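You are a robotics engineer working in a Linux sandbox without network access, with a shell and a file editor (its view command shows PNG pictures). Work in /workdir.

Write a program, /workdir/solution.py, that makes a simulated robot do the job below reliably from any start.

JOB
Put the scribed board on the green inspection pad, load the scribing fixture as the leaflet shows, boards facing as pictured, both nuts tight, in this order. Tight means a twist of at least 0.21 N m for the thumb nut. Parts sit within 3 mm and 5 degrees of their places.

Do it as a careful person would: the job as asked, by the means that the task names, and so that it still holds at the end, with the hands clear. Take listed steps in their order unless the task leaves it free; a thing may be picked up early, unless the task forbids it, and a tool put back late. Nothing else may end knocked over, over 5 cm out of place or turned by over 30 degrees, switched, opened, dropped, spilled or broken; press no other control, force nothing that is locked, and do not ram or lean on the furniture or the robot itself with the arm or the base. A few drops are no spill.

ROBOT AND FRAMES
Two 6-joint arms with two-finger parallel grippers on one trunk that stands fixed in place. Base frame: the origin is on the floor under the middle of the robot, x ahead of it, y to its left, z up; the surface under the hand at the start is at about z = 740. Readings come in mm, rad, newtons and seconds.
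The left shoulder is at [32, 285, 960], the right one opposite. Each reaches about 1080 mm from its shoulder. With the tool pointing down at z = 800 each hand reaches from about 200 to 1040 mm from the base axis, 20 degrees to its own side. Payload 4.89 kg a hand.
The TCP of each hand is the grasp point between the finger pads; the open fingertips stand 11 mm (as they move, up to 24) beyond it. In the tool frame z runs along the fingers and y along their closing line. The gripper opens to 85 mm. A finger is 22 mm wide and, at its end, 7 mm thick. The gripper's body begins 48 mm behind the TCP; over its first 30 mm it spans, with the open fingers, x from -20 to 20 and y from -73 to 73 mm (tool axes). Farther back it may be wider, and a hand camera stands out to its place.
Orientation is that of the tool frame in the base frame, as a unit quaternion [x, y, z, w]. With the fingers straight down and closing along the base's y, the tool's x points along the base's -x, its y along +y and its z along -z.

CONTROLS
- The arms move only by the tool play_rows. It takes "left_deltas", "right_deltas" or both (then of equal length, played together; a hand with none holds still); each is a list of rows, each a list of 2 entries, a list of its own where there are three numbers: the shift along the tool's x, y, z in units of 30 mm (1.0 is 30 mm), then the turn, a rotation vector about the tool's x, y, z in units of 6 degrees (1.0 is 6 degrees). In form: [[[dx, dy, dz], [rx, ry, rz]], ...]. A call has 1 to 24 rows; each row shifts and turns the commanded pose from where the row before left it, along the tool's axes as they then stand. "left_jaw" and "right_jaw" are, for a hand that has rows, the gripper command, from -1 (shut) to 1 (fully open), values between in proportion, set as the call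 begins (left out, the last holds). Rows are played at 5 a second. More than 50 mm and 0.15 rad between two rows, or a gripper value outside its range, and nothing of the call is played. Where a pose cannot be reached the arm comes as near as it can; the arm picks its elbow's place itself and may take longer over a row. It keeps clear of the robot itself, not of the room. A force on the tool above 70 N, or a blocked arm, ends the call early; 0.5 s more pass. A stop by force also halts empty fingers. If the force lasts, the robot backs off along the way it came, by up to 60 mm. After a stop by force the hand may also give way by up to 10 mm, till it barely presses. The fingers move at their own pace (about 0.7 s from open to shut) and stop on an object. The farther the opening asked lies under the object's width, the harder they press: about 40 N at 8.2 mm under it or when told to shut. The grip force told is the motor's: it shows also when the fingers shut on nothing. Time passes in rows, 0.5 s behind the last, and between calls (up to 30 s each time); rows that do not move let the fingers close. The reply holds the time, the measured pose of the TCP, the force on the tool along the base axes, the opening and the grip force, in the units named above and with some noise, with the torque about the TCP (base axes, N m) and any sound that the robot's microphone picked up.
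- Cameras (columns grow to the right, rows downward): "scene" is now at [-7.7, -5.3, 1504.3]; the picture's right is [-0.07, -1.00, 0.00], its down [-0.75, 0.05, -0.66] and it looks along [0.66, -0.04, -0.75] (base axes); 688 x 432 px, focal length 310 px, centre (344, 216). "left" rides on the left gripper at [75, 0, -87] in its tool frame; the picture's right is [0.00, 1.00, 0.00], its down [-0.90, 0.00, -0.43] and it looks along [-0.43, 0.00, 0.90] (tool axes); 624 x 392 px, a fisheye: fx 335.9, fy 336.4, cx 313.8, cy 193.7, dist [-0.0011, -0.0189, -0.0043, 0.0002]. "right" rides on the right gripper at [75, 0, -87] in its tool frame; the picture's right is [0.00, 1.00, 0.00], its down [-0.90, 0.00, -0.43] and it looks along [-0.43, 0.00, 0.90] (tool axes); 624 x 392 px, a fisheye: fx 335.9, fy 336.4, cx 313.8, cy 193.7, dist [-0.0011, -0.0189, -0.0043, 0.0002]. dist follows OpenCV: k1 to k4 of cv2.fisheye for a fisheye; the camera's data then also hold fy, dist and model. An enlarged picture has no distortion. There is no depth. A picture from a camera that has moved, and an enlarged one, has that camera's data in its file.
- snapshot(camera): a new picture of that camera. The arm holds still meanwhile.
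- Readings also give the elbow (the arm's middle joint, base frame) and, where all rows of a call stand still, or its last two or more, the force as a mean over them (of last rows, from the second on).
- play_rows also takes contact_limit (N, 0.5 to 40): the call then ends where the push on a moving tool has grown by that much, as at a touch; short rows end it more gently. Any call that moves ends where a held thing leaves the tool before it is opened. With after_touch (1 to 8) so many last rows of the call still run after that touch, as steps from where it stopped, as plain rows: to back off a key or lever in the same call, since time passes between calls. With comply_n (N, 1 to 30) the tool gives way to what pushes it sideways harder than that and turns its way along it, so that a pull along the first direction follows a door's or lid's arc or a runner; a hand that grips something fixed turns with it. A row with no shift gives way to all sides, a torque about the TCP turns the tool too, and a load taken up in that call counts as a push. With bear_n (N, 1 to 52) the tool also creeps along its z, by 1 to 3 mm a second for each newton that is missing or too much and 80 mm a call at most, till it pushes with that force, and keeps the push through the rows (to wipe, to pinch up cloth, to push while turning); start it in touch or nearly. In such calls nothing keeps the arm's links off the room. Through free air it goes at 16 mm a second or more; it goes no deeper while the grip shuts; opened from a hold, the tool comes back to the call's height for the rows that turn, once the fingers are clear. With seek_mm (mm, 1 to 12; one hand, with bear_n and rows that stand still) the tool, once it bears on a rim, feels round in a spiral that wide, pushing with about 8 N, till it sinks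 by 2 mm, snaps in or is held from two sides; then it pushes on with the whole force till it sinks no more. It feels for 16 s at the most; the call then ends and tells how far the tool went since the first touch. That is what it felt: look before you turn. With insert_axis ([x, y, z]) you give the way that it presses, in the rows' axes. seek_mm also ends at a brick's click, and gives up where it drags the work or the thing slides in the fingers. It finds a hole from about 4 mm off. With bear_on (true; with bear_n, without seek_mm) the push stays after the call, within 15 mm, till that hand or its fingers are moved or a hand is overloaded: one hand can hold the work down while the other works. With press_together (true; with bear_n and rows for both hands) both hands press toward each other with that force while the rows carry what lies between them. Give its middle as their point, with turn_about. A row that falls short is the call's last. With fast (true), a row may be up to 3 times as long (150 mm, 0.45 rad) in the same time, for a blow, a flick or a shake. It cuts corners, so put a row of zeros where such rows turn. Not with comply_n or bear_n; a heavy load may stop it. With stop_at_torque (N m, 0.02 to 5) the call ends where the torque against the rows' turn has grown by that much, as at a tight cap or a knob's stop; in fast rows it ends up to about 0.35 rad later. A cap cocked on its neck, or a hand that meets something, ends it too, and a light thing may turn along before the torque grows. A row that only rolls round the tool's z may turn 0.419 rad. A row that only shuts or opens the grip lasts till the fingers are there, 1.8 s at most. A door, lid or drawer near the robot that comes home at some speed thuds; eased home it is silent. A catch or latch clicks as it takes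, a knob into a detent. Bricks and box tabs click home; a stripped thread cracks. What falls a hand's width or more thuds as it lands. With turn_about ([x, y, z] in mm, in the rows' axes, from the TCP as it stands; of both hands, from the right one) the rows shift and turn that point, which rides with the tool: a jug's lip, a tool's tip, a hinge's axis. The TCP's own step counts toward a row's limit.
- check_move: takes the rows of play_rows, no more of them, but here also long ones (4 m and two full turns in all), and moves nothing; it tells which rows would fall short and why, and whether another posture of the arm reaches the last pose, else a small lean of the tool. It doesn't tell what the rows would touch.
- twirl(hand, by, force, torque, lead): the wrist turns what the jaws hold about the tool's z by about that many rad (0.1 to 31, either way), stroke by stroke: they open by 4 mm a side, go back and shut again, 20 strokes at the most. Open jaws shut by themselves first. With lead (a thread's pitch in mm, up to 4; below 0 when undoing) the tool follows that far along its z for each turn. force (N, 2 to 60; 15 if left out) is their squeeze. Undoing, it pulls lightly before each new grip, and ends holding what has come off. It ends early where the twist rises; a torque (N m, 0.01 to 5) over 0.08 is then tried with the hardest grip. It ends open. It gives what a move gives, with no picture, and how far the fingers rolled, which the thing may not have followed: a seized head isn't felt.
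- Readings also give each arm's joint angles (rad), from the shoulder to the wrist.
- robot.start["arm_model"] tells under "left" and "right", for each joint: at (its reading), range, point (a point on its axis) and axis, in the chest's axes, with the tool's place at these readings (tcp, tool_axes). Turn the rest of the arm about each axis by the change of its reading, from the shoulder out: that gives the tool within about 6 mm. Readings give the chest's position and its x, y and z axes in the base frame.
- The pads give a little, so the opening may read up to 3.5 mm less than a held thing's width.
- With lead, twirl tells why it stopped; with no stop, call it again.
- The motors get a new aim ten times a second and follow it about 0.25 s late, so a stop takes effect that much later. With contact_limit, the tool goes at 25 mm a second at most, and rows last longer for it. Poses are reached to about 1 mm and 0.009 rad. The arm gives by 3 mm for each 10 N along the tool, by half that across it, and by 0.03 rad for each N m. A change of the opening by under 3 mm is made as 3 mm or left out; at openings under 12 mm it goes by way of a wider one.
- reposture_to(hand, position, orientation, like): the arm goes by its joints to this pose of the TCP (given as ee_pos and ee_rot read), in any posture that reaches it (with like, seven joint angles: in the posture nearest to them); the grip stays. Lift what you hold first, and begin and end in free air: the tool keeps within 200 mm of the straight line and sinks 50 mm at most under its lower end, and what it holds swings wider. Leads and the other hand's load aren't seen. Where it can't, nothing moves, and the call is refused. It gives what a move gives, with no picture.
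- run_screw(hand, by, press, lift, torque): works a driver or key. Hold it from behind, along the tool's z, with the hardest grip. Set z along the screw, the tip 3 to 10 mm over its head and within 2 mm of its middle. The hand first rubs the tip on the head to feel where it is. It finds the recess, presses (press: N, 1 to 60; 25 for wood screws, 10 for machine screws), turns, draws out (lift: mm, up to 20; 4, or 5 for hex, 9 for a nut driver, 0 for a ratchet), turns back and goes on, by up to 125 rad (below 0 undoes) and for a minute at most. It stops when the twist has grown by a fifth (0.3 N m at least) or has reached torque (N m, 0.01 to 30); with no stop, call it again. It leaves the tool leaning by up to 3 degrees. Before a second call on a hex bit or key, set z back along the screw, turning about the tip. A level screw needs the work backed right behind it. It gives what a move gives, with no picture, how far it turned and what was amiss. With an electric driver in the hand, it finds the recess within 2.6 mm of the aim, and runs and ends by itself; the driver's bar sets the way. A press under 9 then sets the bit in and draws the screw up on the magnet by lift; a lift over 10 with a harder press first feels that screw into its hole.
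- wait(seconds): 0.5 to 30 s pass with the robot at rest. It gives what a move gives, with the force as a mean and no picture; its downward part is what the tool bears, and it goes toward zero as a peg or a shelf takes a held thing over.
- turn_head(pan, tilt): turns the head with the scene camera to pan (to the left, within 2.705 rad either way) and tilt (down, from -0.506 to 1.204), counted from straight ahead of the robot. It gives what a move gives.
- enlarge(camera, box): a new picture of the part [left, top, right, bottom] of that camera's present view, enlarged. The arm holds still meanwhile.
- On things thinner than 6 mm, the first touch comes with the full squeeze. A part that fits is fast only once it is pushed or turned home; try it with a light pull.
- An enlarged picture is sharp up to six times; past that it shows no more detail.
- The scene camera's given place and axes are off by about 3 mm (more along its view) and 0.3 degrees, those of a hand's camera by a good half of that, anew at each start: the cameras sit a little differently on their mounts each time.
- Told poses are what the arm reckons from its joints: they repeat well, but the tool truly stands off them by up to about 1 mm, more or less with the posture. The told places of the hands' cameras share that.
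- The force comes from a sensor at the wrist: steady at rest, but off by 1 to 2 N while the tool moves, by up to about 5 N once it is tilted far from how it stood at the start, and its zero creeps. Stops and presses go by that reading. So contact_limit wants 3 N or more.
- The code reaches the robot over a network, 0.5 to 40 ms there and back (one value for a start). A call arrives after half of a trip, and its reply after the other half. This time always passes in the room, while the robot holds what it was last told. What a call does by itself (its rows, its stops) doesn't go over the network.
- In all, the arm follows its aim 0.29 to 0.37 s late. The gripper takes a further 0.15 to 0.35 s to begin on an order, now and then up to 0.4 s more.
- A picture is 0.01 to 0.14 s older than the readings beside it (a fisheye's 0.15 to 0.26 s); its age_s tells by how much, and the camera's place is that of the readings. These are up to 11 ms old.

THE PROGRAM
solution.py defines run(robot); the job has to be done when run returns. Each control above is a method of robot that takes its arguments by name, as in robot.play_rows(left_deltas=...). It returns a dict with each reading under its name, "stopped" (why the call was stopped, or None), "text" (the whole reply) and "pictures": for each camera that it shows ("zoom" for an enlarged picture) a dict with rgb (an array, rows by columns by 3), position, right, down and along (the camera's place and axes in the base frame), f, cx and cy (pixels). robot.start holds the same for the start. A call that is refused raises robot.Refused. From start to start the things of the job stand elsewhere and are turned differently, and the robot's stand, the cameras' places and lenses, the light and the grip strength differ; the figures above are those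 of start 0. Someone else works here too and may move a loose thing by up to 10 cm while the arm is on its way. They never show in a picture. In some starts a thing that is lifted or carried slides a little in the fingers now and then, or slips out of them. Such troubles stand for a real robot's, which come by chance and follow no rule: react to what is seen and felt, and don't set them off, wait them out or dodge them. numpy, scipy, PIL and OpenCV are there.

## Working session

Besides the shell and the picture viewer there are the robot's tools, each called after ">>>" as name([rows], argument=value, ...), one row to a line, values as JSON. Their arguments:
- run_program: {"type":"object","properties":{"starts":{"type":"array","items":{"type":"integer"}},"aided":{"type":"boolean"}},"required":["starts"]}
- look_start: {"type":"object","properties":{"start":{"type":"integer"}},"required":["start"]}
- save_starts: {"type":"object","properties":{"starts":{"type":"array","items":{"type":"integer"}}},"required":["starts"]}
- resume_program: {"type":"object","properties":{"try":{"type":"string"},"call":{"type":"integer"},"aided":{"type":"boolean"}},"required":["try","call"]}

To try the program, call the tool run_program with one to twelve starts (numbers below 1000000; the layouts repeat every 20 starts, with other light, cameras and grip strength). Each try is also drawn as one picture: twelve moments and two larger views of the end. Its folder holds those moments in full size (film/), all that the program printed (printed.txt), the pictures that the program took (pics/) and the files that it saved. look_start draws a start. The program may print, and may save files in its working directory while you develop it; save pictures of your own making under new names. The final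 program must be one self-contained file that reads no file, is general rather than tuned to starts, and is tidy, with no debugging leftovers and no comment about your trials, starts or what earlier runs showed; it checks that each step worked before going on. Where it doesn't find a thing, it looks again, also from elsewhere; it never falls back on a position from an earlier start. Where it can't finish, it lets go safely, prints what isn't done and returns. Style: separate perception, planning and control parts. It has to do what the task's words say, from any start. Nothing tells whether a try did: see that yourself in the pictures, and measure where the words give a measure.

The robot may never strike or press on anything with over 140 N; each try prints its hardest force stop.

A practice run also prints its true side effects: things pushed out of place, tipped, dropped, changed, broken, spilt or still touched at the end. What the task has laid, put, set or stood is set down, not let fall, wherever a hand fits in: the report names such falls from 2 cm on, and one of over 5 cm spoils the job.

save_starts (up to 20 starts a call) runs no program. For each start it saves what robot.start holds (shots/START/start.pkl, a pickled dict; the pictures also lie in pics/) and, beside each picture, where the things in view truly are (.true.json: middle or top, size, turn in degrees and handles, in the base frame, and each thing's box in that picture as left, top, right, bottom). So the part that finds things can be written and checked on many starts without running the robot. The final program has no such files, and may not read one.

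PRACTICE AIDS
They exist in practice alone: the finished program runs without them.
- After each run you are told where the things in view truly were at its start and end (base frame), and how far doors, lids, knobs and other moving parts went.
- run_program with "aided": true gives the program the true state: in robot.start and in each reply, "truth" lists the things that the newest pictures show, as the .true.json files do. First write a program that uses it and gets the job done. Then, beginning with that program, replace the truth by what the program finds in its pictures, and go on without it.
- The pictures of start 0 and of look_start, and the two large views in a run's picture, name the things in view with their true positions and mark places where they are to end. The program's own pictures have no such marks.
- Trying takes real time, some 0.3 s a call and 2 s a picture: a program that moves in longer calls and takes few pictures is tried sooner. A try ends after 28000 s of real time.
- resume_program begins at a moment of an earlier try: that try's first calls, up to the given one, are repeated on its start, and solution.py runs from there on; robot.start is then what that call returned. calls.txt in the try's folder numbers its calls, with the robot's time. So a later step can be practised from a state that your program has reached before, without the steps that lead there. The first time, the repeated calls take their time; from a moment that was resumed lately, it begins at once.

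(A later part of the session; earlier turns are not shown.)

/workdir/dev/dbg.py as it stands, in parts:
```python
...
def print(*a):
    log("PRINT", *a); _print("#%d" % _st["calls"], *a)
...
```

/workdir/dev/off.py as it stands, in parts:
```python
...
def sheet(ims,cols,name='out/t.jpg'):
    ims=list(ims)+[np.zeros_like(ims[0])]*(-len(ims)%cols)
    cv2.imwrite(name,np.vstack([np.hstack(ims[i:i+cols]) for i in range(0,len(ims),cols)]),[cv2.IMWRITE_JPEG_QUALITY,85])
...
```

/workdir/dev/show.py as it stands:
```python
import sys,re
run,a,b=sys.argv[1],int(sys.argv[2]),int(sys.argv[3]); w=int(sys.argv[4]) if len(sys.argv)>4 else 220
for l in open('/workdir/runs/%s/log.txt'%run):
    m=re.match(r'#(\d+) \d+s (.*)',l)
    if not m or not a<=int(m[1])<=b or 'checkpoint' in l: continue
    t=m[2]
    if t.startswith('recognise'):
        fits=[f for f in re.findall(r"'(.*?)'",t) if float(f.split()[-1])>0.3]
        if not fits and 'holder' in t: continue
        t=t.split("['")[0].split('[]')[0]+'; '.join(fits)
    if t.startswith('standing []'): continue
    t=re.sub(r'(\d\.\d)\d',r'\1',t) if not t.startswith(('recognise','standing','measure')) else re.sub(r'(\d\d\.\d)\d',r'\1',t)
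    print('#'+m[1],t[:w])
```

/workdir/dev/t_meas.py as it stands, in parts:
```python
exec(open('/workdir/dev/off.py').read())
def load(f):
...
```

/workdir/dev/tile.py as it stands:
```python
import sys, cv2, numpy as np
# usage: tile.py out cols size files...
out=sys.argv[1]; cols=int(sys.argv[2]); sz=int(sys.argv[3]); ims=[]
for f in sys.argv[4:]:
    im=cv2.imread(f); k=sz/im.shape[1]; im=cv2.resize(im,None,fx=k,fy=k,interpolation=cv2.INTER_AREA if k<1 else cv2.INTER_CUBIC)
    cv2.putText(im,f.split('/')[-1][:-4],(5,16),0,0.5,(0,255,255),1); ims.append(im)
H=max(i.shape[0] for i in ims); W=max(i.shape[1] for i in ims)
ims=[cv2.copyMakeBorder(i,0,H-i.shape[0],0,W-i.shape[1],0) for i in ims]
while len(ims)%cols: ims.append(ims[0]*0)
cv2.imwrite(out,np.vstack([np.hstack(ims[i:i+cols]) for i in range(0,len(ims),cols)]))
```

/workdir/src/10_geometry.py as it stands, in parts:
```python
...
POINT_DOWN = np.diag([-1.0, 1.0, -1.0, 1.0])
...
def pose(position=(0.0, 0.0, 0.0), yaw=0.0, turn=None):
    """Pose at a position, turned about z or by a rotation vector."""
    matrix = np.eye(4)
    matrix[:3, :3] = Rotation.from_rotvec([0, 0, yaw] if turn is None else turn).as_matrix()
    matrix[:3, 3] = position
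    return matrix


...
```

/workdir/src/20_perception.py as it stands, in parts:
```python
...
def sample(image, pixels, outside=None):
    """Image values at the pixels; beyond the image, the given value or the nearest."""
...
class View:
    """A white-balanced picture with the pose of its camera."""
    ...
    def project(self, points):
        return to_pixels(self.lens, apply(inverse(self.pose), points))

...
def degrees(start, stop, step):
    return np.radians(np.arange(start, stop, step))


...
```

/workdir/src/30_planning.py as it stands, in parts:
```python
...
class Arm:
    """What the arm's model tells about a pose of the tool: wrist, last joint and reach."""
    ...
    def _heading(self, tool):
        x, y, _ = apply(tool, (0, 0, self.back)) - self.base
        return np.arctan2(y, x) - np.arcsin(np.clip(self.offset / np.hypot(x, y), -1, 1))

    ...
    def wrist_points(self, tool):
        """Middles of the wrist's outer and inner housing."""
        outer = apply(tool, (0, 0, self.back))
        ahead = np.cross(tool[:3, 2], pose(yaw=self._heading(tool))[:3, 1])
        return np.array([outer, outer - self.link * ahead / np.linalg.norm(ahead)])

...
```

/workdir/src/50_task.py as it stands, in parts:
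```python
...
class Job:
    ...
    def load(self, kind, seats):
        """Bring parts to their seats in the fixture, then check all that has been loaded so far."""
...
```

View /workdir/out/t.jpg

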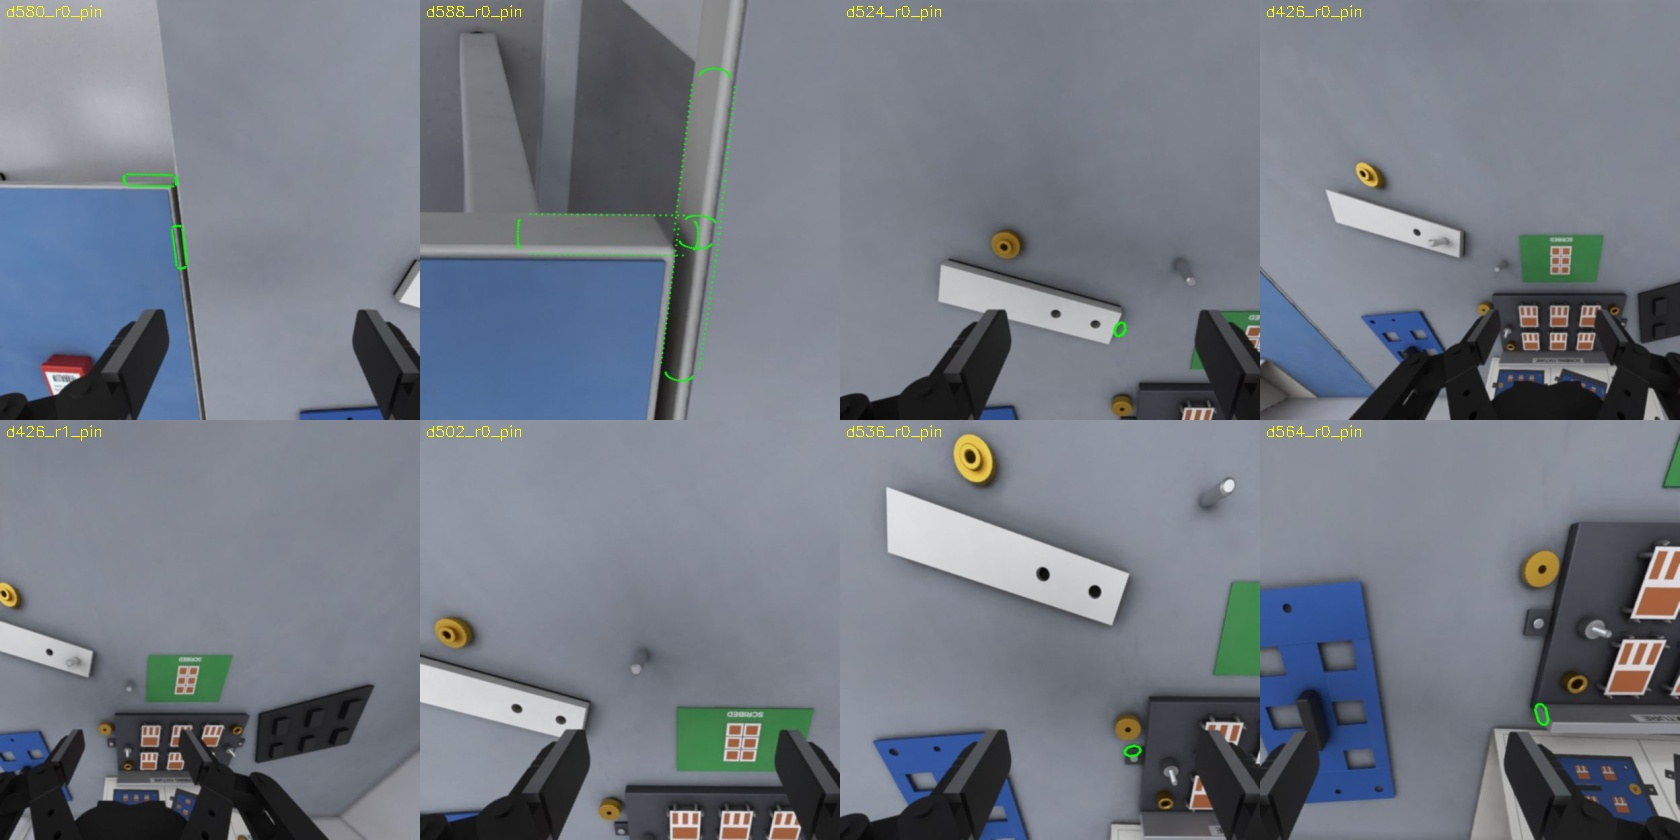

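```bash
cd /workdir && sed -n 243,250p runs/021_start10/calls.txt | cut -c1-300; python3 dev/show.py 021_start10 292 345 200 | cut -c1-200; python3 dev/show.py 021_start7 437 475 200 | cut -c1-200; cd runs; python3 ../dev/tile.py ../out/t.jpg 3 560 021_start10/d238_r0_board.jpg 021_start10/d242_m_board.jpg 021_start10/d286_m_board.jpg 021_start7/d304_m_board.jpg 021_start7/d361_m_board.jpg 021_start7/d433_m_board.jpg
```

```text
243 329.5 s play_rows
244 330.5 s play_rows
245 332.8 s play_rows
246 335.1 s play_rows
247 336.1 s wait
248 337.2 s wait
249 338.4 s play_rows
250 339.4 s wait
#297 measure board None rel None [0.0, 0.12] tool None open 60.9
#303 recognise board [714. 384.] 120.0 [659.9 462.0 758.0|-0.9 -0.7 153.3] 1.00; [720.8 380.9 754.6|-20.7 -0.6 -41.3] 1.00
#307 recognise board [721. 381.] 18 [719.6 381.1 756.6|-21.2 0.1 -41.1] 1.00
#307 grasp copper board [719.6 381.1 756.6|-21.2 0.1 -41.1] -> [720.9 382.6 778.0|-0.1 23.8 -131.1] dz 21.4 [54.0, 66.0, 0.0] ov -0.0 cpu 0.3
#311 measure board [719.8 381.0 756.6|-21.3 -0.1 -41.2] rel [0.28 -0.00 0.03|-0.0 -0.2 -0.1] [1.0] tool [18.5 0.47 -36.8|-44.9 -0.3 89.9] open 66.3
#313 feel False [ 0.0  0.4 -0.4 ] [-0.2 -0.6  0.4]
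#317 measure board [719.9 380.4 774.1|-21.3 -0.1 -41.2] rel [0.75 -0.50 0.04|-0.1 0.0 0.0] [1.0] tool [10.4 0.55 -18.2|-45.0 -0.3 89.9] open 54.0
#320 measure board [679.7 -33.7 780.3|-0.2 -0.0 0.0] rel [-0.11 -0.43 -0.34|0.1 -0.1 0.0] [1.0] tool [11.0 0.44 -18.2|-44.9 -0.4 90.0] open 54.0
#323 feel True [ 0.4  -0.5  0.9] [-1.   0.3  1.7]
#325 measure board [680.4 -33.9 766.0|-0.1 -0.1 0.1] rel [-0.01 0.21 0.27|0.0 -0.0 0.0] [1.0] tool [10.6 0.43 -18.1|-44.9 -0.4 90.0] open 54.0
#330 measure board [679.8 -33.7 766.3|-0.1 -0.3 0.1] rel [-0.25 -0.12 0.15|0.0 -0.2 0.0] [1.0] tool [-0.35 -0.12 -60.1|-0.0 -0.1 0.1] open 64.8
#336 recognise board [660. 462.] 120.0 [660.2 461.5 759.0|-0.4 0.3 153.1] 1.00; [699.4 388.2 755.9|16.8 3.7 138.7] 1.00
#336 grasp copper board [660.2 461.5 759.0|0.0 0.0 153.1] -> [660.2 461.5 773.1|0.0 0.0 153.1] dz 14.1 [38.0, 50.0, 0.0] ov -0.0 cpu 0.0
#340 measure board [659.3 461.6 759.8|-0.1 0.0 153.1] rel [0.83 0.35 0.77|-0.1 0.0 0.0] [1.0] tool [0.83 0.47 -33.9|-0.2 0.1 0.0] open 50.1
#342 feel False [0.3 0.1 0.5] [ 0.4 -0.3 -0.1]
#437 PRINT Trying again: the copper board is not between the fingers
#443 measure board None rel None [0.0, 0.11] tool None open 61.1
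#449 recognise board [612. 392.] 120.0 [608.5 388.8 755.6|-17.7 0.3 27.8] 1.00
#453 recognise board [609. 389.] 18 [608.1 388.7 756.2|-18.5 0.6 27.8] 1.00
#453 grasp copper board [608.1 388.7 756.2|-18.5 0.6 27.8] -> [607.8 389.6 774.1|-0.6 26.5 -62.5] dz 17.9 [54.0, 66.0, 0.0] ov -0.0 cpu 0.4
#457 measure board [608.5 388.3 756.2|-18.5 0.6 27.7] rel [0.24 -0.56 -0.12|0.0 -0.1 -0.0] [1.0] tool [19.7 0.37 -35.9|-44.9 -0.3 90.0] open 65.9
#460 feel False [-0.0 -0.3 -0.2] [0.5 0.4 1.4]
#464 measure board [608.2 388.6 773.8|-18.6 0.5 27.4] rel [-0.17 0.40 -0.05|-0.1 0.0 -0.3] [1.0] tool [8.28 0.02 -15.8|-45.4 -0.2 89.8] open 54.0
#466 measure board [678.9 143.9 779.7|0.3 0.0 -0.0] rel [0.06 -0.27 0.16|0.1 0.1 -0.0] [1.0] tool [8.35 0.09 -15.5|-45.3 -0.1 89.7] open 54.0
#468 feel True [ 0.1 -0.2  1.3] [0.3 0.8 1.9]
#470 measure board [679.2 144.0 766.1|0.2 0.0 -0.0] rel [0.15 0.04 0.07|-0.1 0.0 -0.0] [1.0] tool [8.28 0.24 -15.5|-45.4 -0.1 89.7] open 54.0
#475 measure board [678.8 144.5 765.7|0.0 -0.1 -0.0] rel [-0.09 0.37 -0.41|0.0 -0.2 -0.0] [1.0] tool [0.34 -0.11 -60.5|-0.1 -0.1 -0.2] open 65.1
```

View /workdir/out/t.jpg

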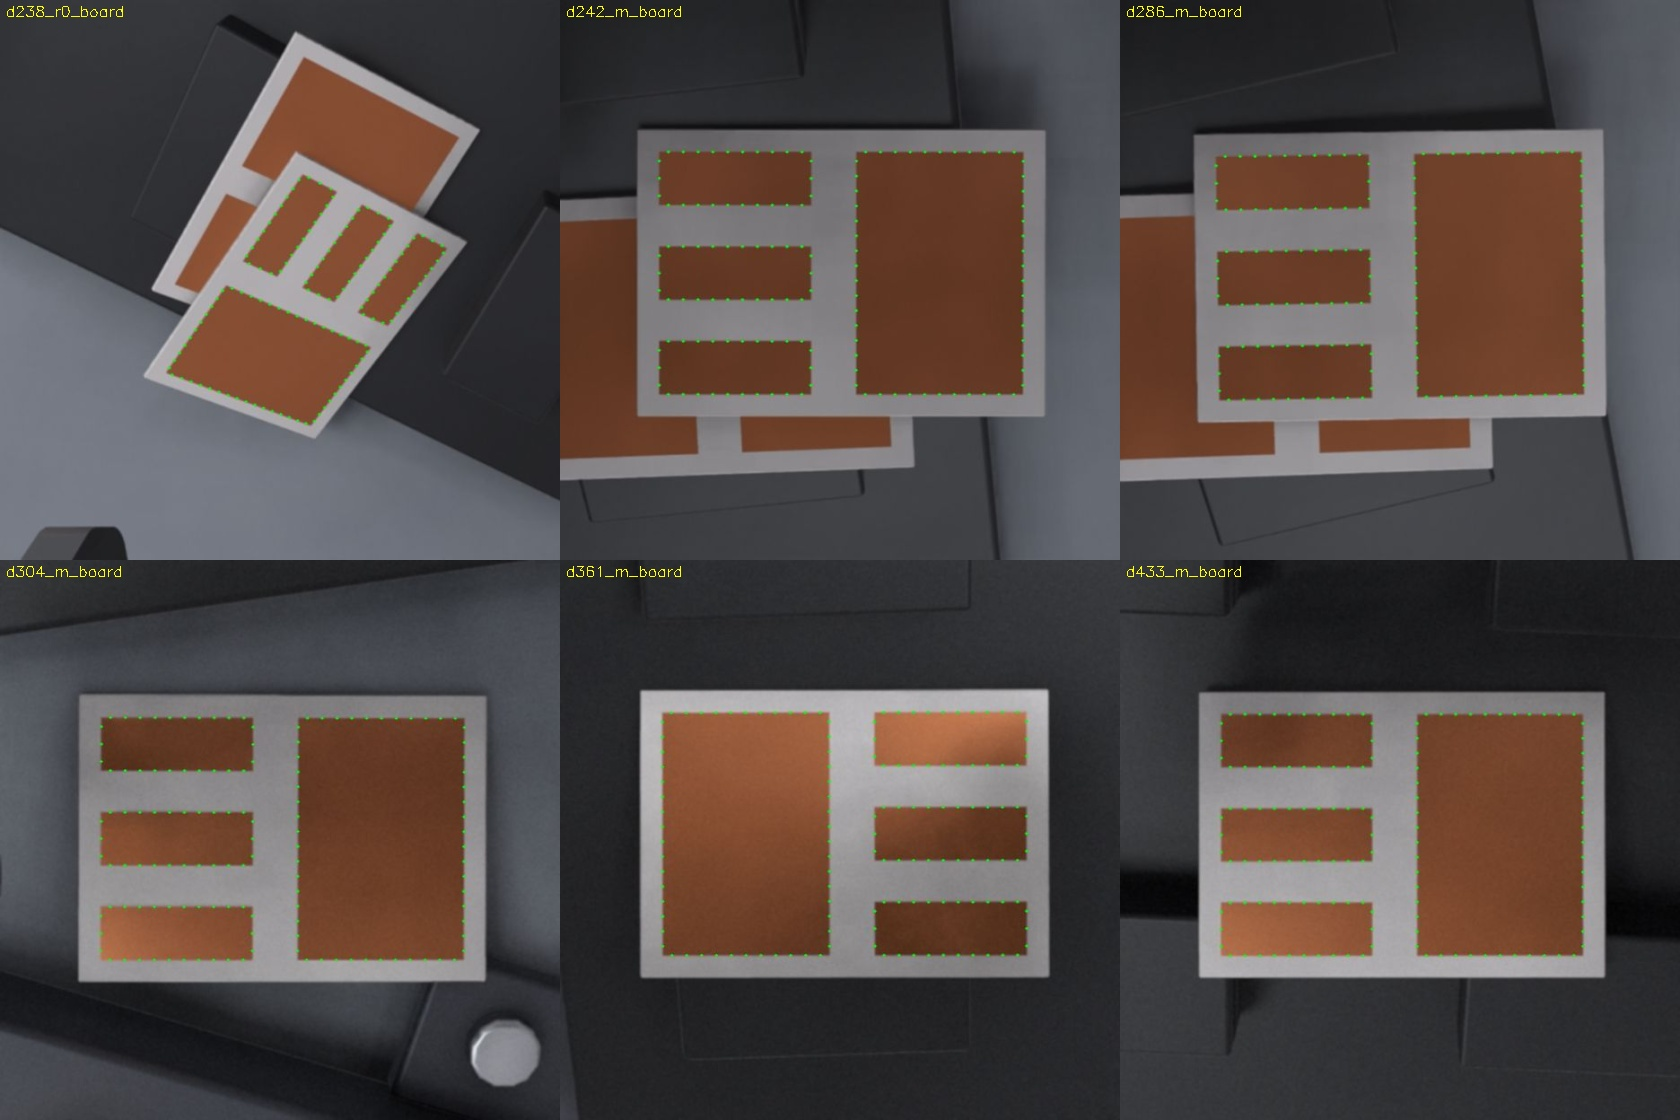

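```bash
cd /workdir && cat > dev/t_top.py <<'EOF'
exec(open('/workdir/dev/off.py').read())
import json
ims=[]
for st in (0,2,7,4,10,11):
    d=pickle.load(open('shots/%d/start.pkl'%st,'rb')); p=d['pictures']['scene']; v=View(p,np.ones(3))
    T=json.load(open(glob.glob('shots/%d/pics/*scene.true.json'%st)[0])); T=T if isinstance(T,list) else T.get('things',T)
    pad=[t for t in T if 'pad' in t['name']][0]; c=pad.get('top') or pad.get('centre')
    g=np.mgrid[1250:200:-2.5,900:-900:-2.5]; pts=np.stack([g[0],g[1],np.full(g[0].shape,740.)],-1)
    im=np.clip(sample(v.rgb,v.project(pts),0),0,255).astype(np.uint8)[...,::-1].copy()
    for y in (-700,-600,-500,500,600,700): cv2.line(im,(int((900-y)/2.5),0),(int((900-y)/2.5),420),(0,255,255) if abs(y)==600 else (0,120,255),1)
    for x in (300,1000,1100): cv2.line(im,(0,int((1250-x)/2.5)),(720,int((1250-x)/2.5)),(0,120,255),1)
    cv2.putText(im,'%d pad %s'%(st,c),(200,410),0,0.6,(0,255,0),2); ims.append(im)
sheet(ims,2)
EOF
python3 dev/t_top.py
```

```text
(no output)
```

View /workdir/out/t.jpg

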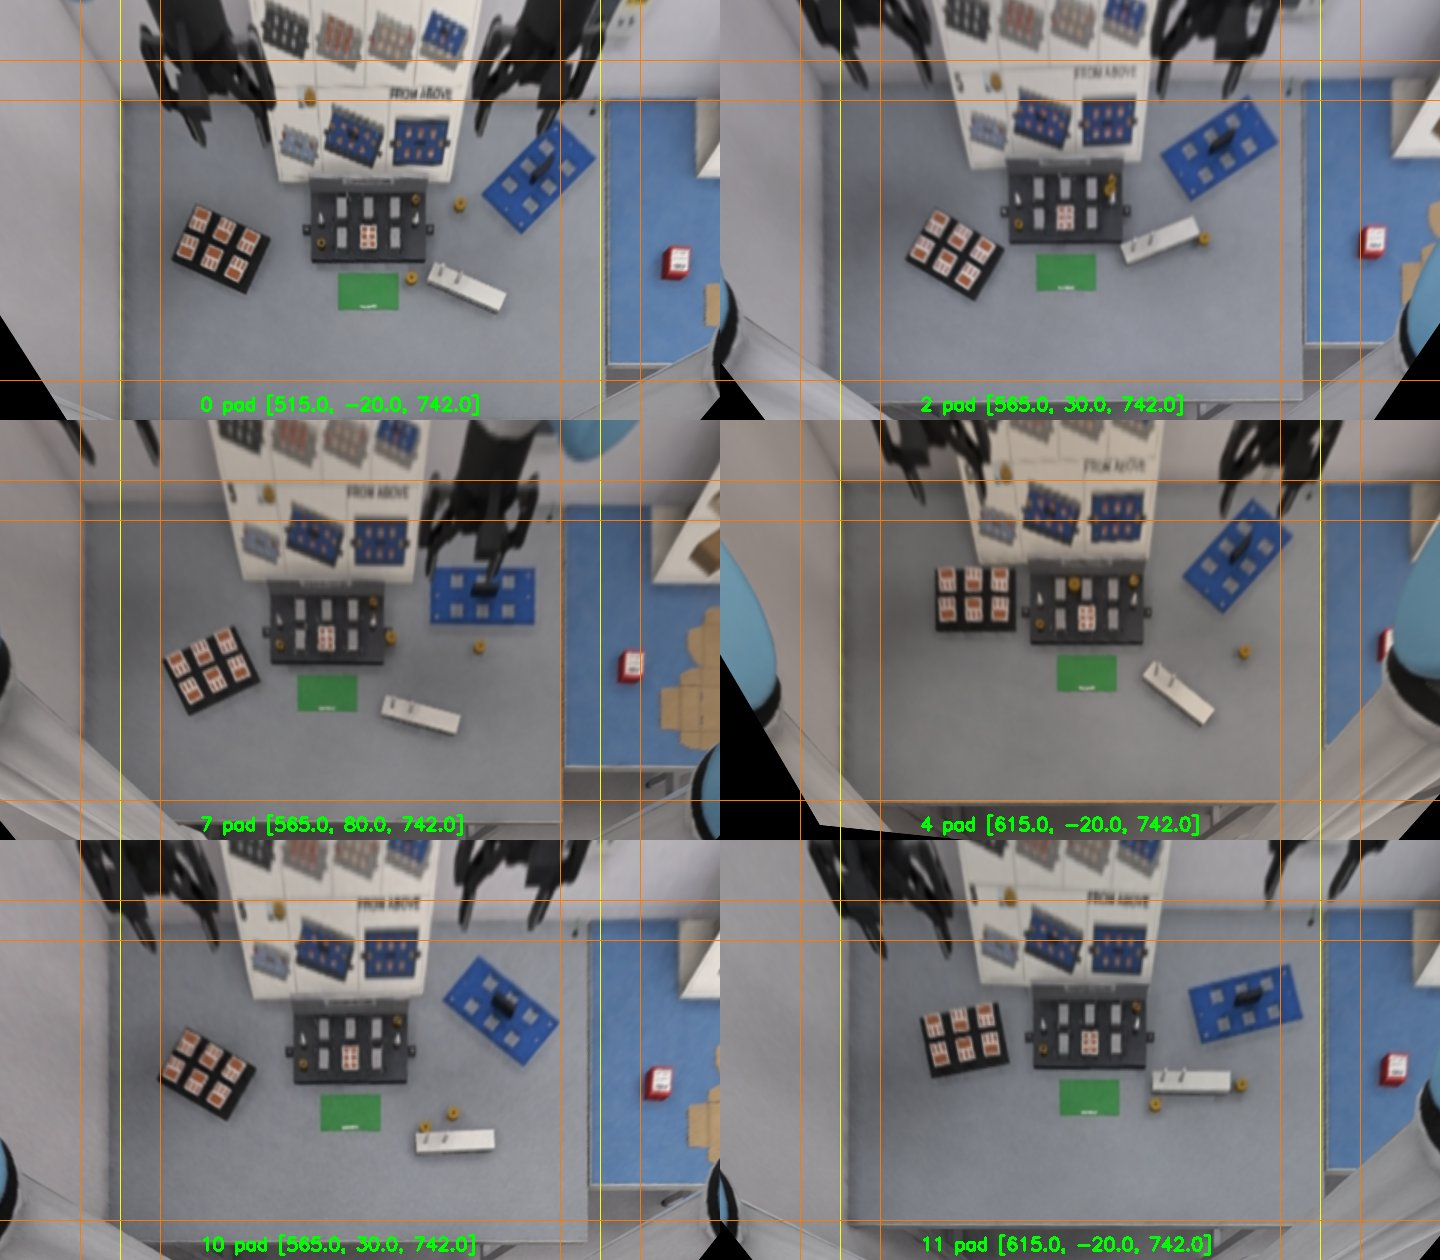

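```bash
cd /workdir && cat > dev/t_arm2.py <<'EOF'
exec(open('/workdir/dev/off.py').read())
d=pickle.load(open('shots/10/start.pkl','rb'))
for side in ('left','right'):
    m=d['arm_model'][side]
    for k in ('at','range','point','axis','tcp'): print(side,k,np.round(m[k],2).tolist())
    a=Arm(m,np.array(d['chest position'])); print(vars(a))
a=Arm(d['arm_model']['left'],np.array(d['chest position']))
for p,t,y in (((721.5,378.1,853.9),(-1.3,46.1,0),52.3),((713,382,852.7),(-4.7,42.9,0),46.5),((607,403.7,770),(0,45,0),125.4),((720.9,382.6,778),(0,23.8,0),-131)):
    tool=pose(p,np.radians(y))@pose(turn=np.radians(t))@POINT_DOWN
    w=a.wrist_points(tool); print(w, np.degrees(a._heading(tool)), w[1]+pose(yaw=a._heading(tool))[:3,1]*-a.offset)
EOF
python3 dev/t_arm2.py; ls runs/021_start10/film | head -20
```

```text
left at [0.04, 0.09, 0.0, 1.68, 1.78, 1.57, 0.04]
left range [[-2.97, 2.97], [-1.66, 1.95], [0.0, 0.0], [0.03, 2.86], [-1.15, 4.76], [-2.97, 2.97], [-3.05, 3.05]]
left point [[60.0, 420.0, 0.0], [54.8, 282.1, 0.0], [54.8, 282.1, 0.0], [98.7, 411.5, 423.2], [482.2, 397.1, 343.6], [477.4, 270.1, 343.6], [577.5, 266.2, 243.7]]
left axis [[0.0, 0.0, -1.0], [0.04, 1.0, 0.0], [0.0, 0.0, 0.0], [0.04, 1.0, 0.0], [-0.04, -1.0, 0.0], [1.0, -0.04, 0.0], [-0.0, 0.0, 1.0]]
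left tcp [577.7, 266.0, 101.7]
{'base': array([ 60.1, 420.1, 960. ]), 'back': np.float64(-242.04554697178696), 'link': np.float64(100.03155683863184), 'offset': np.float64(-134.05908999999997), 'reach': np.float64(816.9397163665965), 'sense': np.float64(1.0), 'limit': np.float64(3.05433), 'zero': np.float64(0.000133460573634947)}
right at [0.19, 0.13, 0.0, 1.57, 1.7, 1.57, 0.19]
right range [[-2.97, 2.97], [-1.66, 1.95], [0.0, 0.0], [0.03, 2.86], [-1.15, 4.76], [-2.97, 2.97], [-3.05, 3.05]]
right point [[60.0, -420.0, 0.0], [33.4, -284.6, 0.0], [33.4, -284.6, 0.0], [112.4, -402.5, 421.4], [494.1, -327.5, 372.7], [469.6, -202.8, 372.7], [567.7, -183.5, 272.7]]
right axis [[0.0, 0.0, 1.0], [-0.19, 0.98, 0.0], [0.0, 0.0, 0.0], [-0.19, 0.98, 0.0], [0.19, -0.98, 0.0], [-0.98, -0.19, 0.0], [-0.0, 0.0, -1.0]]
right tcp [567.6, -183.5, 130.6]
{'base': array([  60.1, -419.9,  960. ]), 'back': np.float64(-242.08423828741866), 'link': np.float64(99.92054543667389), 'offset': np.float64(134.02287999999996), 'reach': np.float64(816.9933527061553), 'sense': np.float64(-1.0), 'limit': np.float64(3.05433), 'zero': np.float64(0.00012845532645233693)}
[[ 824.25  519.09 1021.68]
 [ 751.01  496.14 1085.83]] 17.400417812137412 [ 710.92  624.06 1085.83]
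[[ 813.21  513.79 1029.27]
 [ 737.28  490.19 1089.97]] 17.26581458523513 [ 697.49  618.21 1089.97]
[[507.85 543.21 941.15]
 [423.3  490.06 935.5 ]] 32.15317143324982 [351.96 603.56 935.5 ]
[[656.82 308.88 999.46]
 [561.13 305.2  970.55]] 2.2016527924588774 [555.98 439.16 970.55]
00_0s.png
01_44s.png
02_94s.png
03_198s.png
04_319s.png
05_498s.png
06_685s.png
07_828s.png
08_1019s.png
09_1365s.png
10_1638s.png
11_1910s.png
```

```bash
cd /workdir && python3 dev/show.py 021_start17 354 500 170 | grep -v "holder\|standing" | cut -c1-170; python3 dev/show.py 021_start10 440 600 170 | grep -v "holder\|standing" | grep -v "120.0 $" | cut -c1-170
```

```text
#354 measure pin [630.3 -216.4 805.0|-0.0 0.0 75.0] rel [0.06 -0.24 -0.28|-0.0 0.0 0.0] [0.78] tool [0.09 -0.52 -12.5|-0.1 0.1 0.0] open 9.9
#356 DROPPED [645.3 -46.4 844.7|-0.2 0.2 39.4]
#356 PRINT Trying again: forced drop of locating pin
#362 measure pin None rel None [0.08, 0.08, 0.11, 0.0, 0.0, 0.0, 0.07, 0.07, 0.0] tool None open 24.3
#368 recognise pin [645. -47.] 120.0 [670.9 -135.0 742.6|-0.1 88.8 79.1] 0.91
#372 recognise pin [ 667. -157.] 18 [668.5 -130.2 740.4|-0.0 90.6 78.0] 0.95
#372 grasp locating pin [668.5 -130.2 745.0|-0.0 90.6 78.0] -> [668.2 -140.8 767.3|5.6 45.5 80.1] dz 22.3 [10.0, 16.0, 0.0] ov -0.0 cpu 0.7
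#376 measure pin None rel None [0.73, 0.86, 0.73, 0.39, 0.39, 0.31, 0.72, 0.89, 0.73, 0.7, 0.74, 0.7, 0.39, 0.39, 0.3, 0.7, 0.74, 0.7, 0.73, 0.89, 0.73, 0.39, 0.38, 0.33,
#376 PRINT Trying again: the locating pin is no longer where it was
#382 measure pin None rel None [0.08, 0.1, 0.08, 0.0, 0.1, 0.0, 0.0, 0.05, 0.0] tool None open 27.3
#388 recognise pin [ 621. -173.] 120.0 [721.2 -114.3 745.7|0.1 137.1 20.1] 0.75; [665.7 -134.0 743.9|-3.1 118.2 60.5] 0.72
#388 grasp locating pin [620.9 -173.2 788.0|0.0 0.0 0.0] -> [620.9 -173.2 792.1|0.0 0.0 0.0] dz 4.1 [10.0, 22.0, 0.0] ov -0.0 cpu 0.4
#392 measure pin [620.3 -172.3 787.8|-0.0 0.0 0.0] rel [-0.61 0.90 -0.13|-0.0 0.0 0.0] [0.87] tool [-1.01 0.63 -36.2|0.1 0.1 0.2] open 21.9
#395 feel False [-0.2  0.3 -0.4] [ 0.6 -1.1  0.2]
#399 measure pin [620.6 -172.5 805.5|0.0 0.0 0.2] rel [0.07 -0.18 -0.41|0.0 0.0 -0.0] [0.86] tool [0.33 -0.61 -4.23|0.1 0.1 -0.0] open 9.6
#401 measure pin [661.8 142.7 821.3|-0.1 -0.0 0.2] rel [0.01 -0.01 -0.05|-0.0 0.1 -0.0] [0.68, 0.7, 0.67, 0.62, 0.62, 0.65, 0.8] tool [0.35 -0.62 -4.28|0.1 0.2 -0.0] open
#404 feel False [0.1 0.0 1.2] [-0.9 -1.3  4.3]
#406 measure pin [663.5 142.1 797.7|-0.1 0.0 0.2] rel [0.09 -0.00 0.55|-0.0 0.0 0.0] [0.86] tool [0.44 -0.63 -3.73|0.1 0.2 0.0] open 9.6
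#410 measure pin [663.4 142.4 797.7|-0.1 -0.0 0.1] rel [0.09 0.31 0.28|0.0 0.0 -0.0] [0.78] tool [0.21 -0.24 -31.4|0.2 0.2 -0.1] open 20.7
#416 recognise pin [ 721. -114.] 120.0 [665.1 -133.5 749.9|-0.2 72.5 80.4] 0.65
#420 recognise pin [ 662. -154.] 18 [664.4 -131.8 749.2|1.1 70.4 87.8] 0.72
#420 grasp locating pin [664.4 -131.8 749.2|1.1 70.4 87.8] -> [666.2 -142.8 769.1|5.8 25.2 90.1] dz 19.8 [10.0, 16.0, 0.0] ov -0.0 cpu 1.2
#424 measure pin None rel None [0.4, 0.36, 0.3, 0.28, 0.28, 0.27, 0.4, 0.44, 0.28, 0.38, 0.39, 0.39, 0.25, 0.26, 0.24, 0.42, 0.42, 0.45, 0.36, 0.36, 0.35, 0.3, 0.3, 0.29,
#424 PRINT Trying again: the locating pin is no longer where it was
#430 measure pin None rel None [0.08, 0.08, 0.11, 0.07, 0.06, 0.11, 0.06, 0.05, 0.08] tool None open 27.3
#436 recognise pin [ 664. -132.] 120.0 [662.9 -133.2 751.4|-0.6 59.1 90.6] 0.73; [649.2 -141.4 797.2|-2.7 43.8 96.4] 0.64
#440 recognise pin [ 663. -152.] 18 [664.5 -131.9 748.6|1.2 70.8 87.5] 0.87
#440 grasp locating pin [664.5 -131.9 748.6|1.2 70.8 87.5] -> [662.9 -135.7 767.6|-4.1 40.7 83.8] dz 18.9 [10.0, 16.0, 0.0] ov -0.0 cpu 1.7
#444 measure pin None rel None [0.45, 0.46, 0.42, 0.4, 0.37, 0.4, 0.44, 0.41, 0.26, 0.47, 0.45, 0.38, 0.4, 0.39, 0.39, 0.41, 0.45, 0.36, 0.38, 0.45, 0.4, 0.41, 0.37, 0.39
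#444 PRINT Trying again: the locating pin is no longer where it was
#450 measure pin None rel None [0.08, 0.08, 0.1, 0.07, 0.06, 0.1, 0.06, 0.06, 0.1] tool None open 26.7
#456 recognise pin [ 665. -132.] 120.0 [664.3 -132.7 748.6|0.0 71.4 84.9] 0.77
#460 recognise pin [ 663. -154.] 18 [664.5 -131.7 748.8|1.2 70.8 87.6] 0.79
#460 grasp locating pin [664.5 -131.7 748.8|1.2 70.8 87.6] -> [666.2 -142.5 768.7|-5.8 -25.6 -90.1] dz 19.9 [10.0, 16.0, 0.0] ov -0.0 cpu 1.6
#464 measure pin None rel None [0.3, 0.32, 0.28, 0.26, 0.31, 0.27, 0.3, 0.31, 0.29, 0.31, 0.32, 0.3, 0.29, 0.34, 0.29, 0.3, 0.3, 0.31, 0.28, 0.3, 0.37, 0.37, 0.24, 0.37, 
#464 PRINT Trying again: the locating pin is no longer where it was
#470 measure pin None rel None [0.12, 0.07, 0.14, 0.11, 0.06, 0.11, 0.12, 0.08, 0.13] tool None open 26.7
#476 recognise pin [ 664. -132.] 120.0 [663.9 -133.4 750.3|0.2 58.2 89.9] 0.75; [663.5 -121.0 757.1|-0.2 43.3 100.1] 0.50
#480 recognise pin [ 664. -152.] 18 [668.0 -130.3 741.0|-0.1 85.4 80.2] 0.88
#480 grasp locating pin [668.0 -130.3 741.0|-0.1 85.4 80.2] -> [665.1 -146.7 763.6|-0.1 -34.6 80.3] dz 22.6 [10.0, 22.0, 0.0] ov 2.4 cpu 2.1
#484 measure pin [666.9 -125.8 743.3|0.0 86.2 79.3] rel [-1.98 1.79 4.37|1.0 0.9 0.0] [0.18, 0.18, 0.15, 0.0, 0.0, 0.11, 0.31, 0.26, 0.34, 0.15, 0.16, 0.24, 0.0, 0.0, 0.0
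#487 feel False [0.5 0.4 0.1] [ 0.5 -0.7  2.6]
#489 PRINT Trying again: the locating pin is not between the fingers
#497 measure pin None rel None [0.12, 0.09, 0.12, 0.11, 0.09, 0.11, 0.09, 0.07, 0.09] tool None open 85.2
#441 measure pin [484.2 -199.1 805.9|0.0 0.0 -44.7] rel [0.09 -0.03 -0.35|0.0 0.0 -0.0] [0.85] tool [-0.08 -0.07 -11.7|0.1 0.3 -0.0] open 9.9
#443 DROPPED [564.1 -45.3 862.3|-0.0 0.2 -24.8]
#443 PRINT Trying again: forced drop of locating pin
#449 measure pin None rel None [0.1, 0.11, 0.09, 0.08, 0.12, 0.08, 0.13, 0.13, 0.11] tool None open 24.9
#455 recognise nut [ 521. -154.] 30 [520.7 -158.3 741.0|157.7 -37.1 27.2] 0.91
#455 grasp locating pin [482.3 -154.5 788.4|0.0 0.0 -0.0] -> [482.3 -154.5 792.6|0.0 0.0 -0.0] dz 4.1 [10.0, 22.0, 0.0] ov -0.0 cpu 0.2
#459 measure pin [481.9 -154.0 788.3|-0.0 0.0 0.0] rel [-0.39 0.47 -0.10|-0.0 0.0 0.0] [0.89] tool [-1.44 0.70 -35.1|-0.0 0.3 0.1] open 21.6
#463 feel False [ 0.4  0.3 -0.1] [-0.5 -0.3  0.3]
#467 measure pin [481.8 -154.5 806.5|0.0 0.0 0.3] rel [0.08 -0.35 0.32|0.0 0.0 -0.0] [0.66, 0.66, 0.68, 0.63, 0.62, 0.63, 0.37, 0.39, 0.37] tool [-0.35 -0.74 -3.80|0.0 0.
#469 measure pin [662.5 143.2 824.0|0.0 0.1 0.3] rel [0.02 0.09 -0.08|-0.0 0.0 -0.0] [0.75] tool [-0.33 -0.65 -3.88|0.0 0.2 -0.0] open 9.9
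#472 feel True [-0.2 -0.1 13.7] [-3.  -0.2  1.6]
#475 press (6,) {'comply_n': 2} [663.4 143.1 813.6|0.0 -0.3 -0.6] [-3.4 -1.   5.3]
#477 press (6,) {'comply_n': 2} [663.0 142.7 802.3|0.0 -0.5 -0.6] [0. 0. 0.]
#478 measure pin [662.7 141.9 798.2|0.1 -0.2 -0.6] rel [0.07 -0.09 -0.15|0.1 0.0 -0.0] [0.73] tool [-0.26 -0.73 -4.04|0.1 0.2 -0.0] open 9.9
#482 measure pin [663.6 142.2 797.2|-0.1 -0.1 -0.2] rel [-0.13 -0.37 -0.65|0.0 -0.0 0.0] [0.8] tool [0.15 -0.75 -34.5|-0.1 0.4 0.3] open 20.7
#538 recognise pin [ 590. -200.] 120.0 [699.5 -131.8 756.7|4.0 136.7 4.0] 0.61
#542 recognise pin [ 684. -132.] 18 
#550 recognise pin [ 430. -200.] 120.0 [506.8 -135.1 753.0|2.3 119.2 173.3] 0.44
#550 recognise nut [ 521. -158.] 30 [521.5 -154.3 753.7|-1.4 1.4 0.0] 0.76
#554 recognise pin [ 526. -138.] 18 
#578 recognise pin [ 590. -520.] 120.0 [591.4 -563.4 743.4|0.0 89.0 179.9] 0.89; [556.0 -563.2 743.3|-0.0 90.6 179.9] 0.81; [494.1 -562.9 743.7|-0.0 91.1 -0.5] 0.68
#582 recognise pin [ 613. -563.] 18 [616.5 -563.1 742.8|0.0 89.8 -0.2] 0.68
#582 grasp locating pin [616.5 -563.1 742.8|0.0 89.8 -0.2] -> [619.9 -563.1 761.9|0.0 59.8 -0.2] dz 19.1 [10.0, 22.0, 0.0] ov 0.1 cpu 1.6
#586 measure pin [615.8 -563.3 742.4|0.0 89.5 0.6] rel [0.35 -0.20 -0.70|-0.8 -0.2 0.0] [0.57] tool [30.2 -0.80 -22.1|-0.8 29.8 0.3] open 21.6
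#589 feel False [-0.3  0.2  0.3 ] [-0.8  2.   0.9]
#591 PRINT Trying again: the locating pin is not between the fingers
#599 measure pin None rel None [0.07, 0.12, 0.14, 0.1, 0.11, 0.14, 0.06, 0.15, 0.12] tool None open 85.2
```

```bash
cd /workdir && ./build.sh && wc -l src/*.py solution.py && cat build.sh hook.sh resume.sh && cat src/10_geometry.py
```

```text
2005 solution.py
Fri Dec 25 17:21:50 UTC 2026
   135 src/10_geometry.py
   673 src/20_perception.py
   407 src/30_planning.py
   131 src/40_control.py
   498 src/50_task.py
  2005 solution.py
  3849 total
#!/bin/bash
cd /workdir; cat src/*.py > solution.py; [ "$1" = final ] || cat dev/dbg.py >> solution.py; python3 -m py_compile solution.py && wc -l solution.py; date
#!/bin/bash
# hook.sh hookfile "settings"
cd /workdir; ./build.sh; echo "$2" >> solution.py; cat $1 >> solution.py
#!/bin/bash
# resume.sh try call [hookfile]
cd /workdir; ./build.sh
python3 - "$@" <<'PY'
import sys,zlib,base64
b=base64.b64encode(zlib.compress(open('runs/%s/state%03d.pkl'%(sys.argv[1],int(sys.argv[2])),'rb').read())).decode()
with open('solution.py','a') as f:
    f.write('_BLOB = "%s"\n'%b)
    if len(sys.argv)>3: f.write(open(sys.argv[3]).read())
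PY
"""Unload the scribed board and load the scribing fixture as its leaflet shows.

Order of work: scribed board to the green pad, six copper boards into the nests
(large copper field toward the fence), two locating pins into the bushes, the
window mask over pins and studs, two thumb nuts screwed tight.

Lengths are in mm and angles in rad. A pose is a 4 x 4 matrix. The frame of a
part lies in the middle of its top face, with z up.
"""
from collections import namedtuple
from functools import lru_cache
from itertools import product

import cv2
import numpy as np
from scipy.optimize import least_squares
from scipy.spatial.transform import Rotation

# =============================================================================
# Geometry: poses and the dimensions of the things
# =============================================================================

TABLE_Z, TABLE_X, TABLE_Y = 740.0, (330.0, 1020.0), (-590.0, 590.0)

# In the tool frame: the gripper's body and the hand's camera, as low and high corners.
BODY_BOXES = [((-20, -73, -78), (20, 73, -48)), ((-42, -73, -160), (42, 73, -78))]
CAMERA_BOX = ((20, -30, -130), (100, 30, -70))
FINGER_HALF_WIDTH = 11.0
POINT_DOWN = np.diag([-1.0, 1.0, -1.0, 1.0])

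# The fixture's frame lies level with the nests' tops, x toward the fence.
NEST_HEIGHT = 24.0
BASE_HALF, BASE_TOP = (80.0, 138.0), -10.0
NESTS = [(x, y) for x in (36.0, -36.0) for y in (-64.0, 0.0, 64.0)]
NEST_HALF = (23.0, 11.0)
NEST_DOTS = np.array([(x + d, y, 0.0) for x, y in NESTS for d in (-14, 0, 14)])
GUIDE_PINS = [(x + i * a, y + j * b) for x, y in NESTS for a, b in ((29, 13), (21, 21))
              for i in (-1, 1) for j in (-1, 1)]
GUIDE_TOP = 4.0
BUSHES, BUSH_RADIUS, BUSH_TOP = [(-52.0, 113.0), (52.0, -113.0)], 9.0, 2.0
STUDS, STUD_TOP, SPACER_RADIUS, SPACER_TOP = [(0.0, 113.0), (0.0, -113.0)], 22.0, 8.0, 5.0
FENCE_X, FENCE_TOP = (80.0, 92.0), 26.0

# The leaflet leans back somewhere behind this line of the fixture's frame.
LEAFLET_FOOT, LEAFLET_SLOPE, LEAFLET_SPAN, LEAFLET_HEIGHT = 108.0, 0.5, (-225.0, 340.0), 270.0

BOARD_HALF, BOARD_THICKNESS = (27.0, 19.0), 1.6
BOARD_COPPER = [(13.0, 0.0, 11.0, 16.0)] + [(-14.0, y, 10.0, 3.5) for y in (-12.5, 0, 12.5)]
SCRIBED_COPPER = [(x, y, 6.0, 6.5) for x in (-18, 0, 18) for y in (-9.5, 9.5)]
FEED_HEIGHT, PAD_HEIGHT, PAD_HALF = 18.0, 2.0, (45.0, 75.0)

PIN_RADIUS, PIN_LENGTH, PIN_CHAMFER = 5.0, 44.0, 1.5
HOLDER_HALF, HOLDER_HEIGHT, HOLDER_FLOOR, HOLDER_HOLES = (95.0, 22.5), 16.0, 4.0, (27.0, 72.0)

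MASK_HALF, MASK_HEIGHT, MASK_SEAT = (70.0, 130.0), 6.3, 8.3
MASK_WINDOWS = [(x, y, 17.0, 15.0) for x, y in NESTS]
MASK_HOLES = [(x, y, 5.5) for x, y in BUSHES] + [(x, y, 4.25) for x, y in STUDS]
HANDLE_HALF, HANDLE_HEIGHT = (6.0, 32.0), 23.7

NUT_RADIUS, NUT_HEIGHT, NUT_RIM, NUT_BORE = 13.8, 14.6, 10.0, 3.25
BOSS_RADIUS, THREAD_PITCH = 7.0, 1.0


def pose(position=(0.0, 0.0, 0.0), yaw=0.0, turn=None):
    """Pose at a position, turned about z or by a rotation vector."""
    matrix = np.eye(4)
    matrix[:3, :3] = Rotation.from_rotvec([0, 0, yaw] if turn is None else turn).as_matrix()
    matrix[:3, 3] = position
    return matrix


def inverse(frame):
    return np.linalg.inv(frame)


def apply(frame, points):
    return np.asarray(points, float) @ frame[:3, :3].T + frame[:3, 3]


def shifted(frame, shift):
    """The pose moved along the base axes."""
    return pose(shift) @ frame


def raised(frame, height):
    return shifted(frame, (0, 0, height))


def turn_between(first, second):
    """Rotation vector, in base axes, from the first pose to the second."""
    return Rotation.from_matrix(second[:3, :3] @ first[:3, :3].T).as_rotvec()


def yaw_of(frame):
    """Turn about the vertical that is left when the tilt is taken out."""
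    return float(np.arctan2(frame[1, 0] - frame[0, 1], frame[0, 0] + frame[1, 1]))


def tilt_of(frame):
    return float(np.arccos(np.clip(frame[2, 2], -1, 1)))


def levelled(frame):
    return pose(frame[:3, 3], yaw_of(frame))


def distance(first, second):
    """Level distance between two poses."""
    return float(np.linalg.norm(first[:2, 3] - second[:2, 3]))


def wrap(angle):
    return (angle + np.pi) % (2 * np.pi) - np.pi


def corners(half_x, half_y, heights=(0.0,)):
    return np.array([(i * half_x, j * half_y, z) for i in (-1, 1) for j in (-1, 1) for z in heights])


def tip_reach(opening):
    """How far the fingertips stand beyond the TCP; they swing on 57 mm links."""
    return np.sqrt(57.15 ** 2 - (opening / 2 - 6.0) ** 2) - 33.0


def finger_boxes(opening):
    """Boxes in the tool frame that enclose the fingers, from their tips back."""
    tip, inner = tip_reach(opening), opening / 2
    boxes = []
    for half_width, thickness, start, end in ((11, 7.5, tip - 6, tip), (11, 11, tip - 12, tip - 5),
                                              (11, 14, tip - 40, tip - 11), (20, 34, -48, tip - 38)):
        boxes.append(((-half_width, inner, start), (half_width, inner + thickness, end)))
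        boxes.append(((-half_width, -inner - thickness, start), (half_width, -inner, end)))
    return boxes
```

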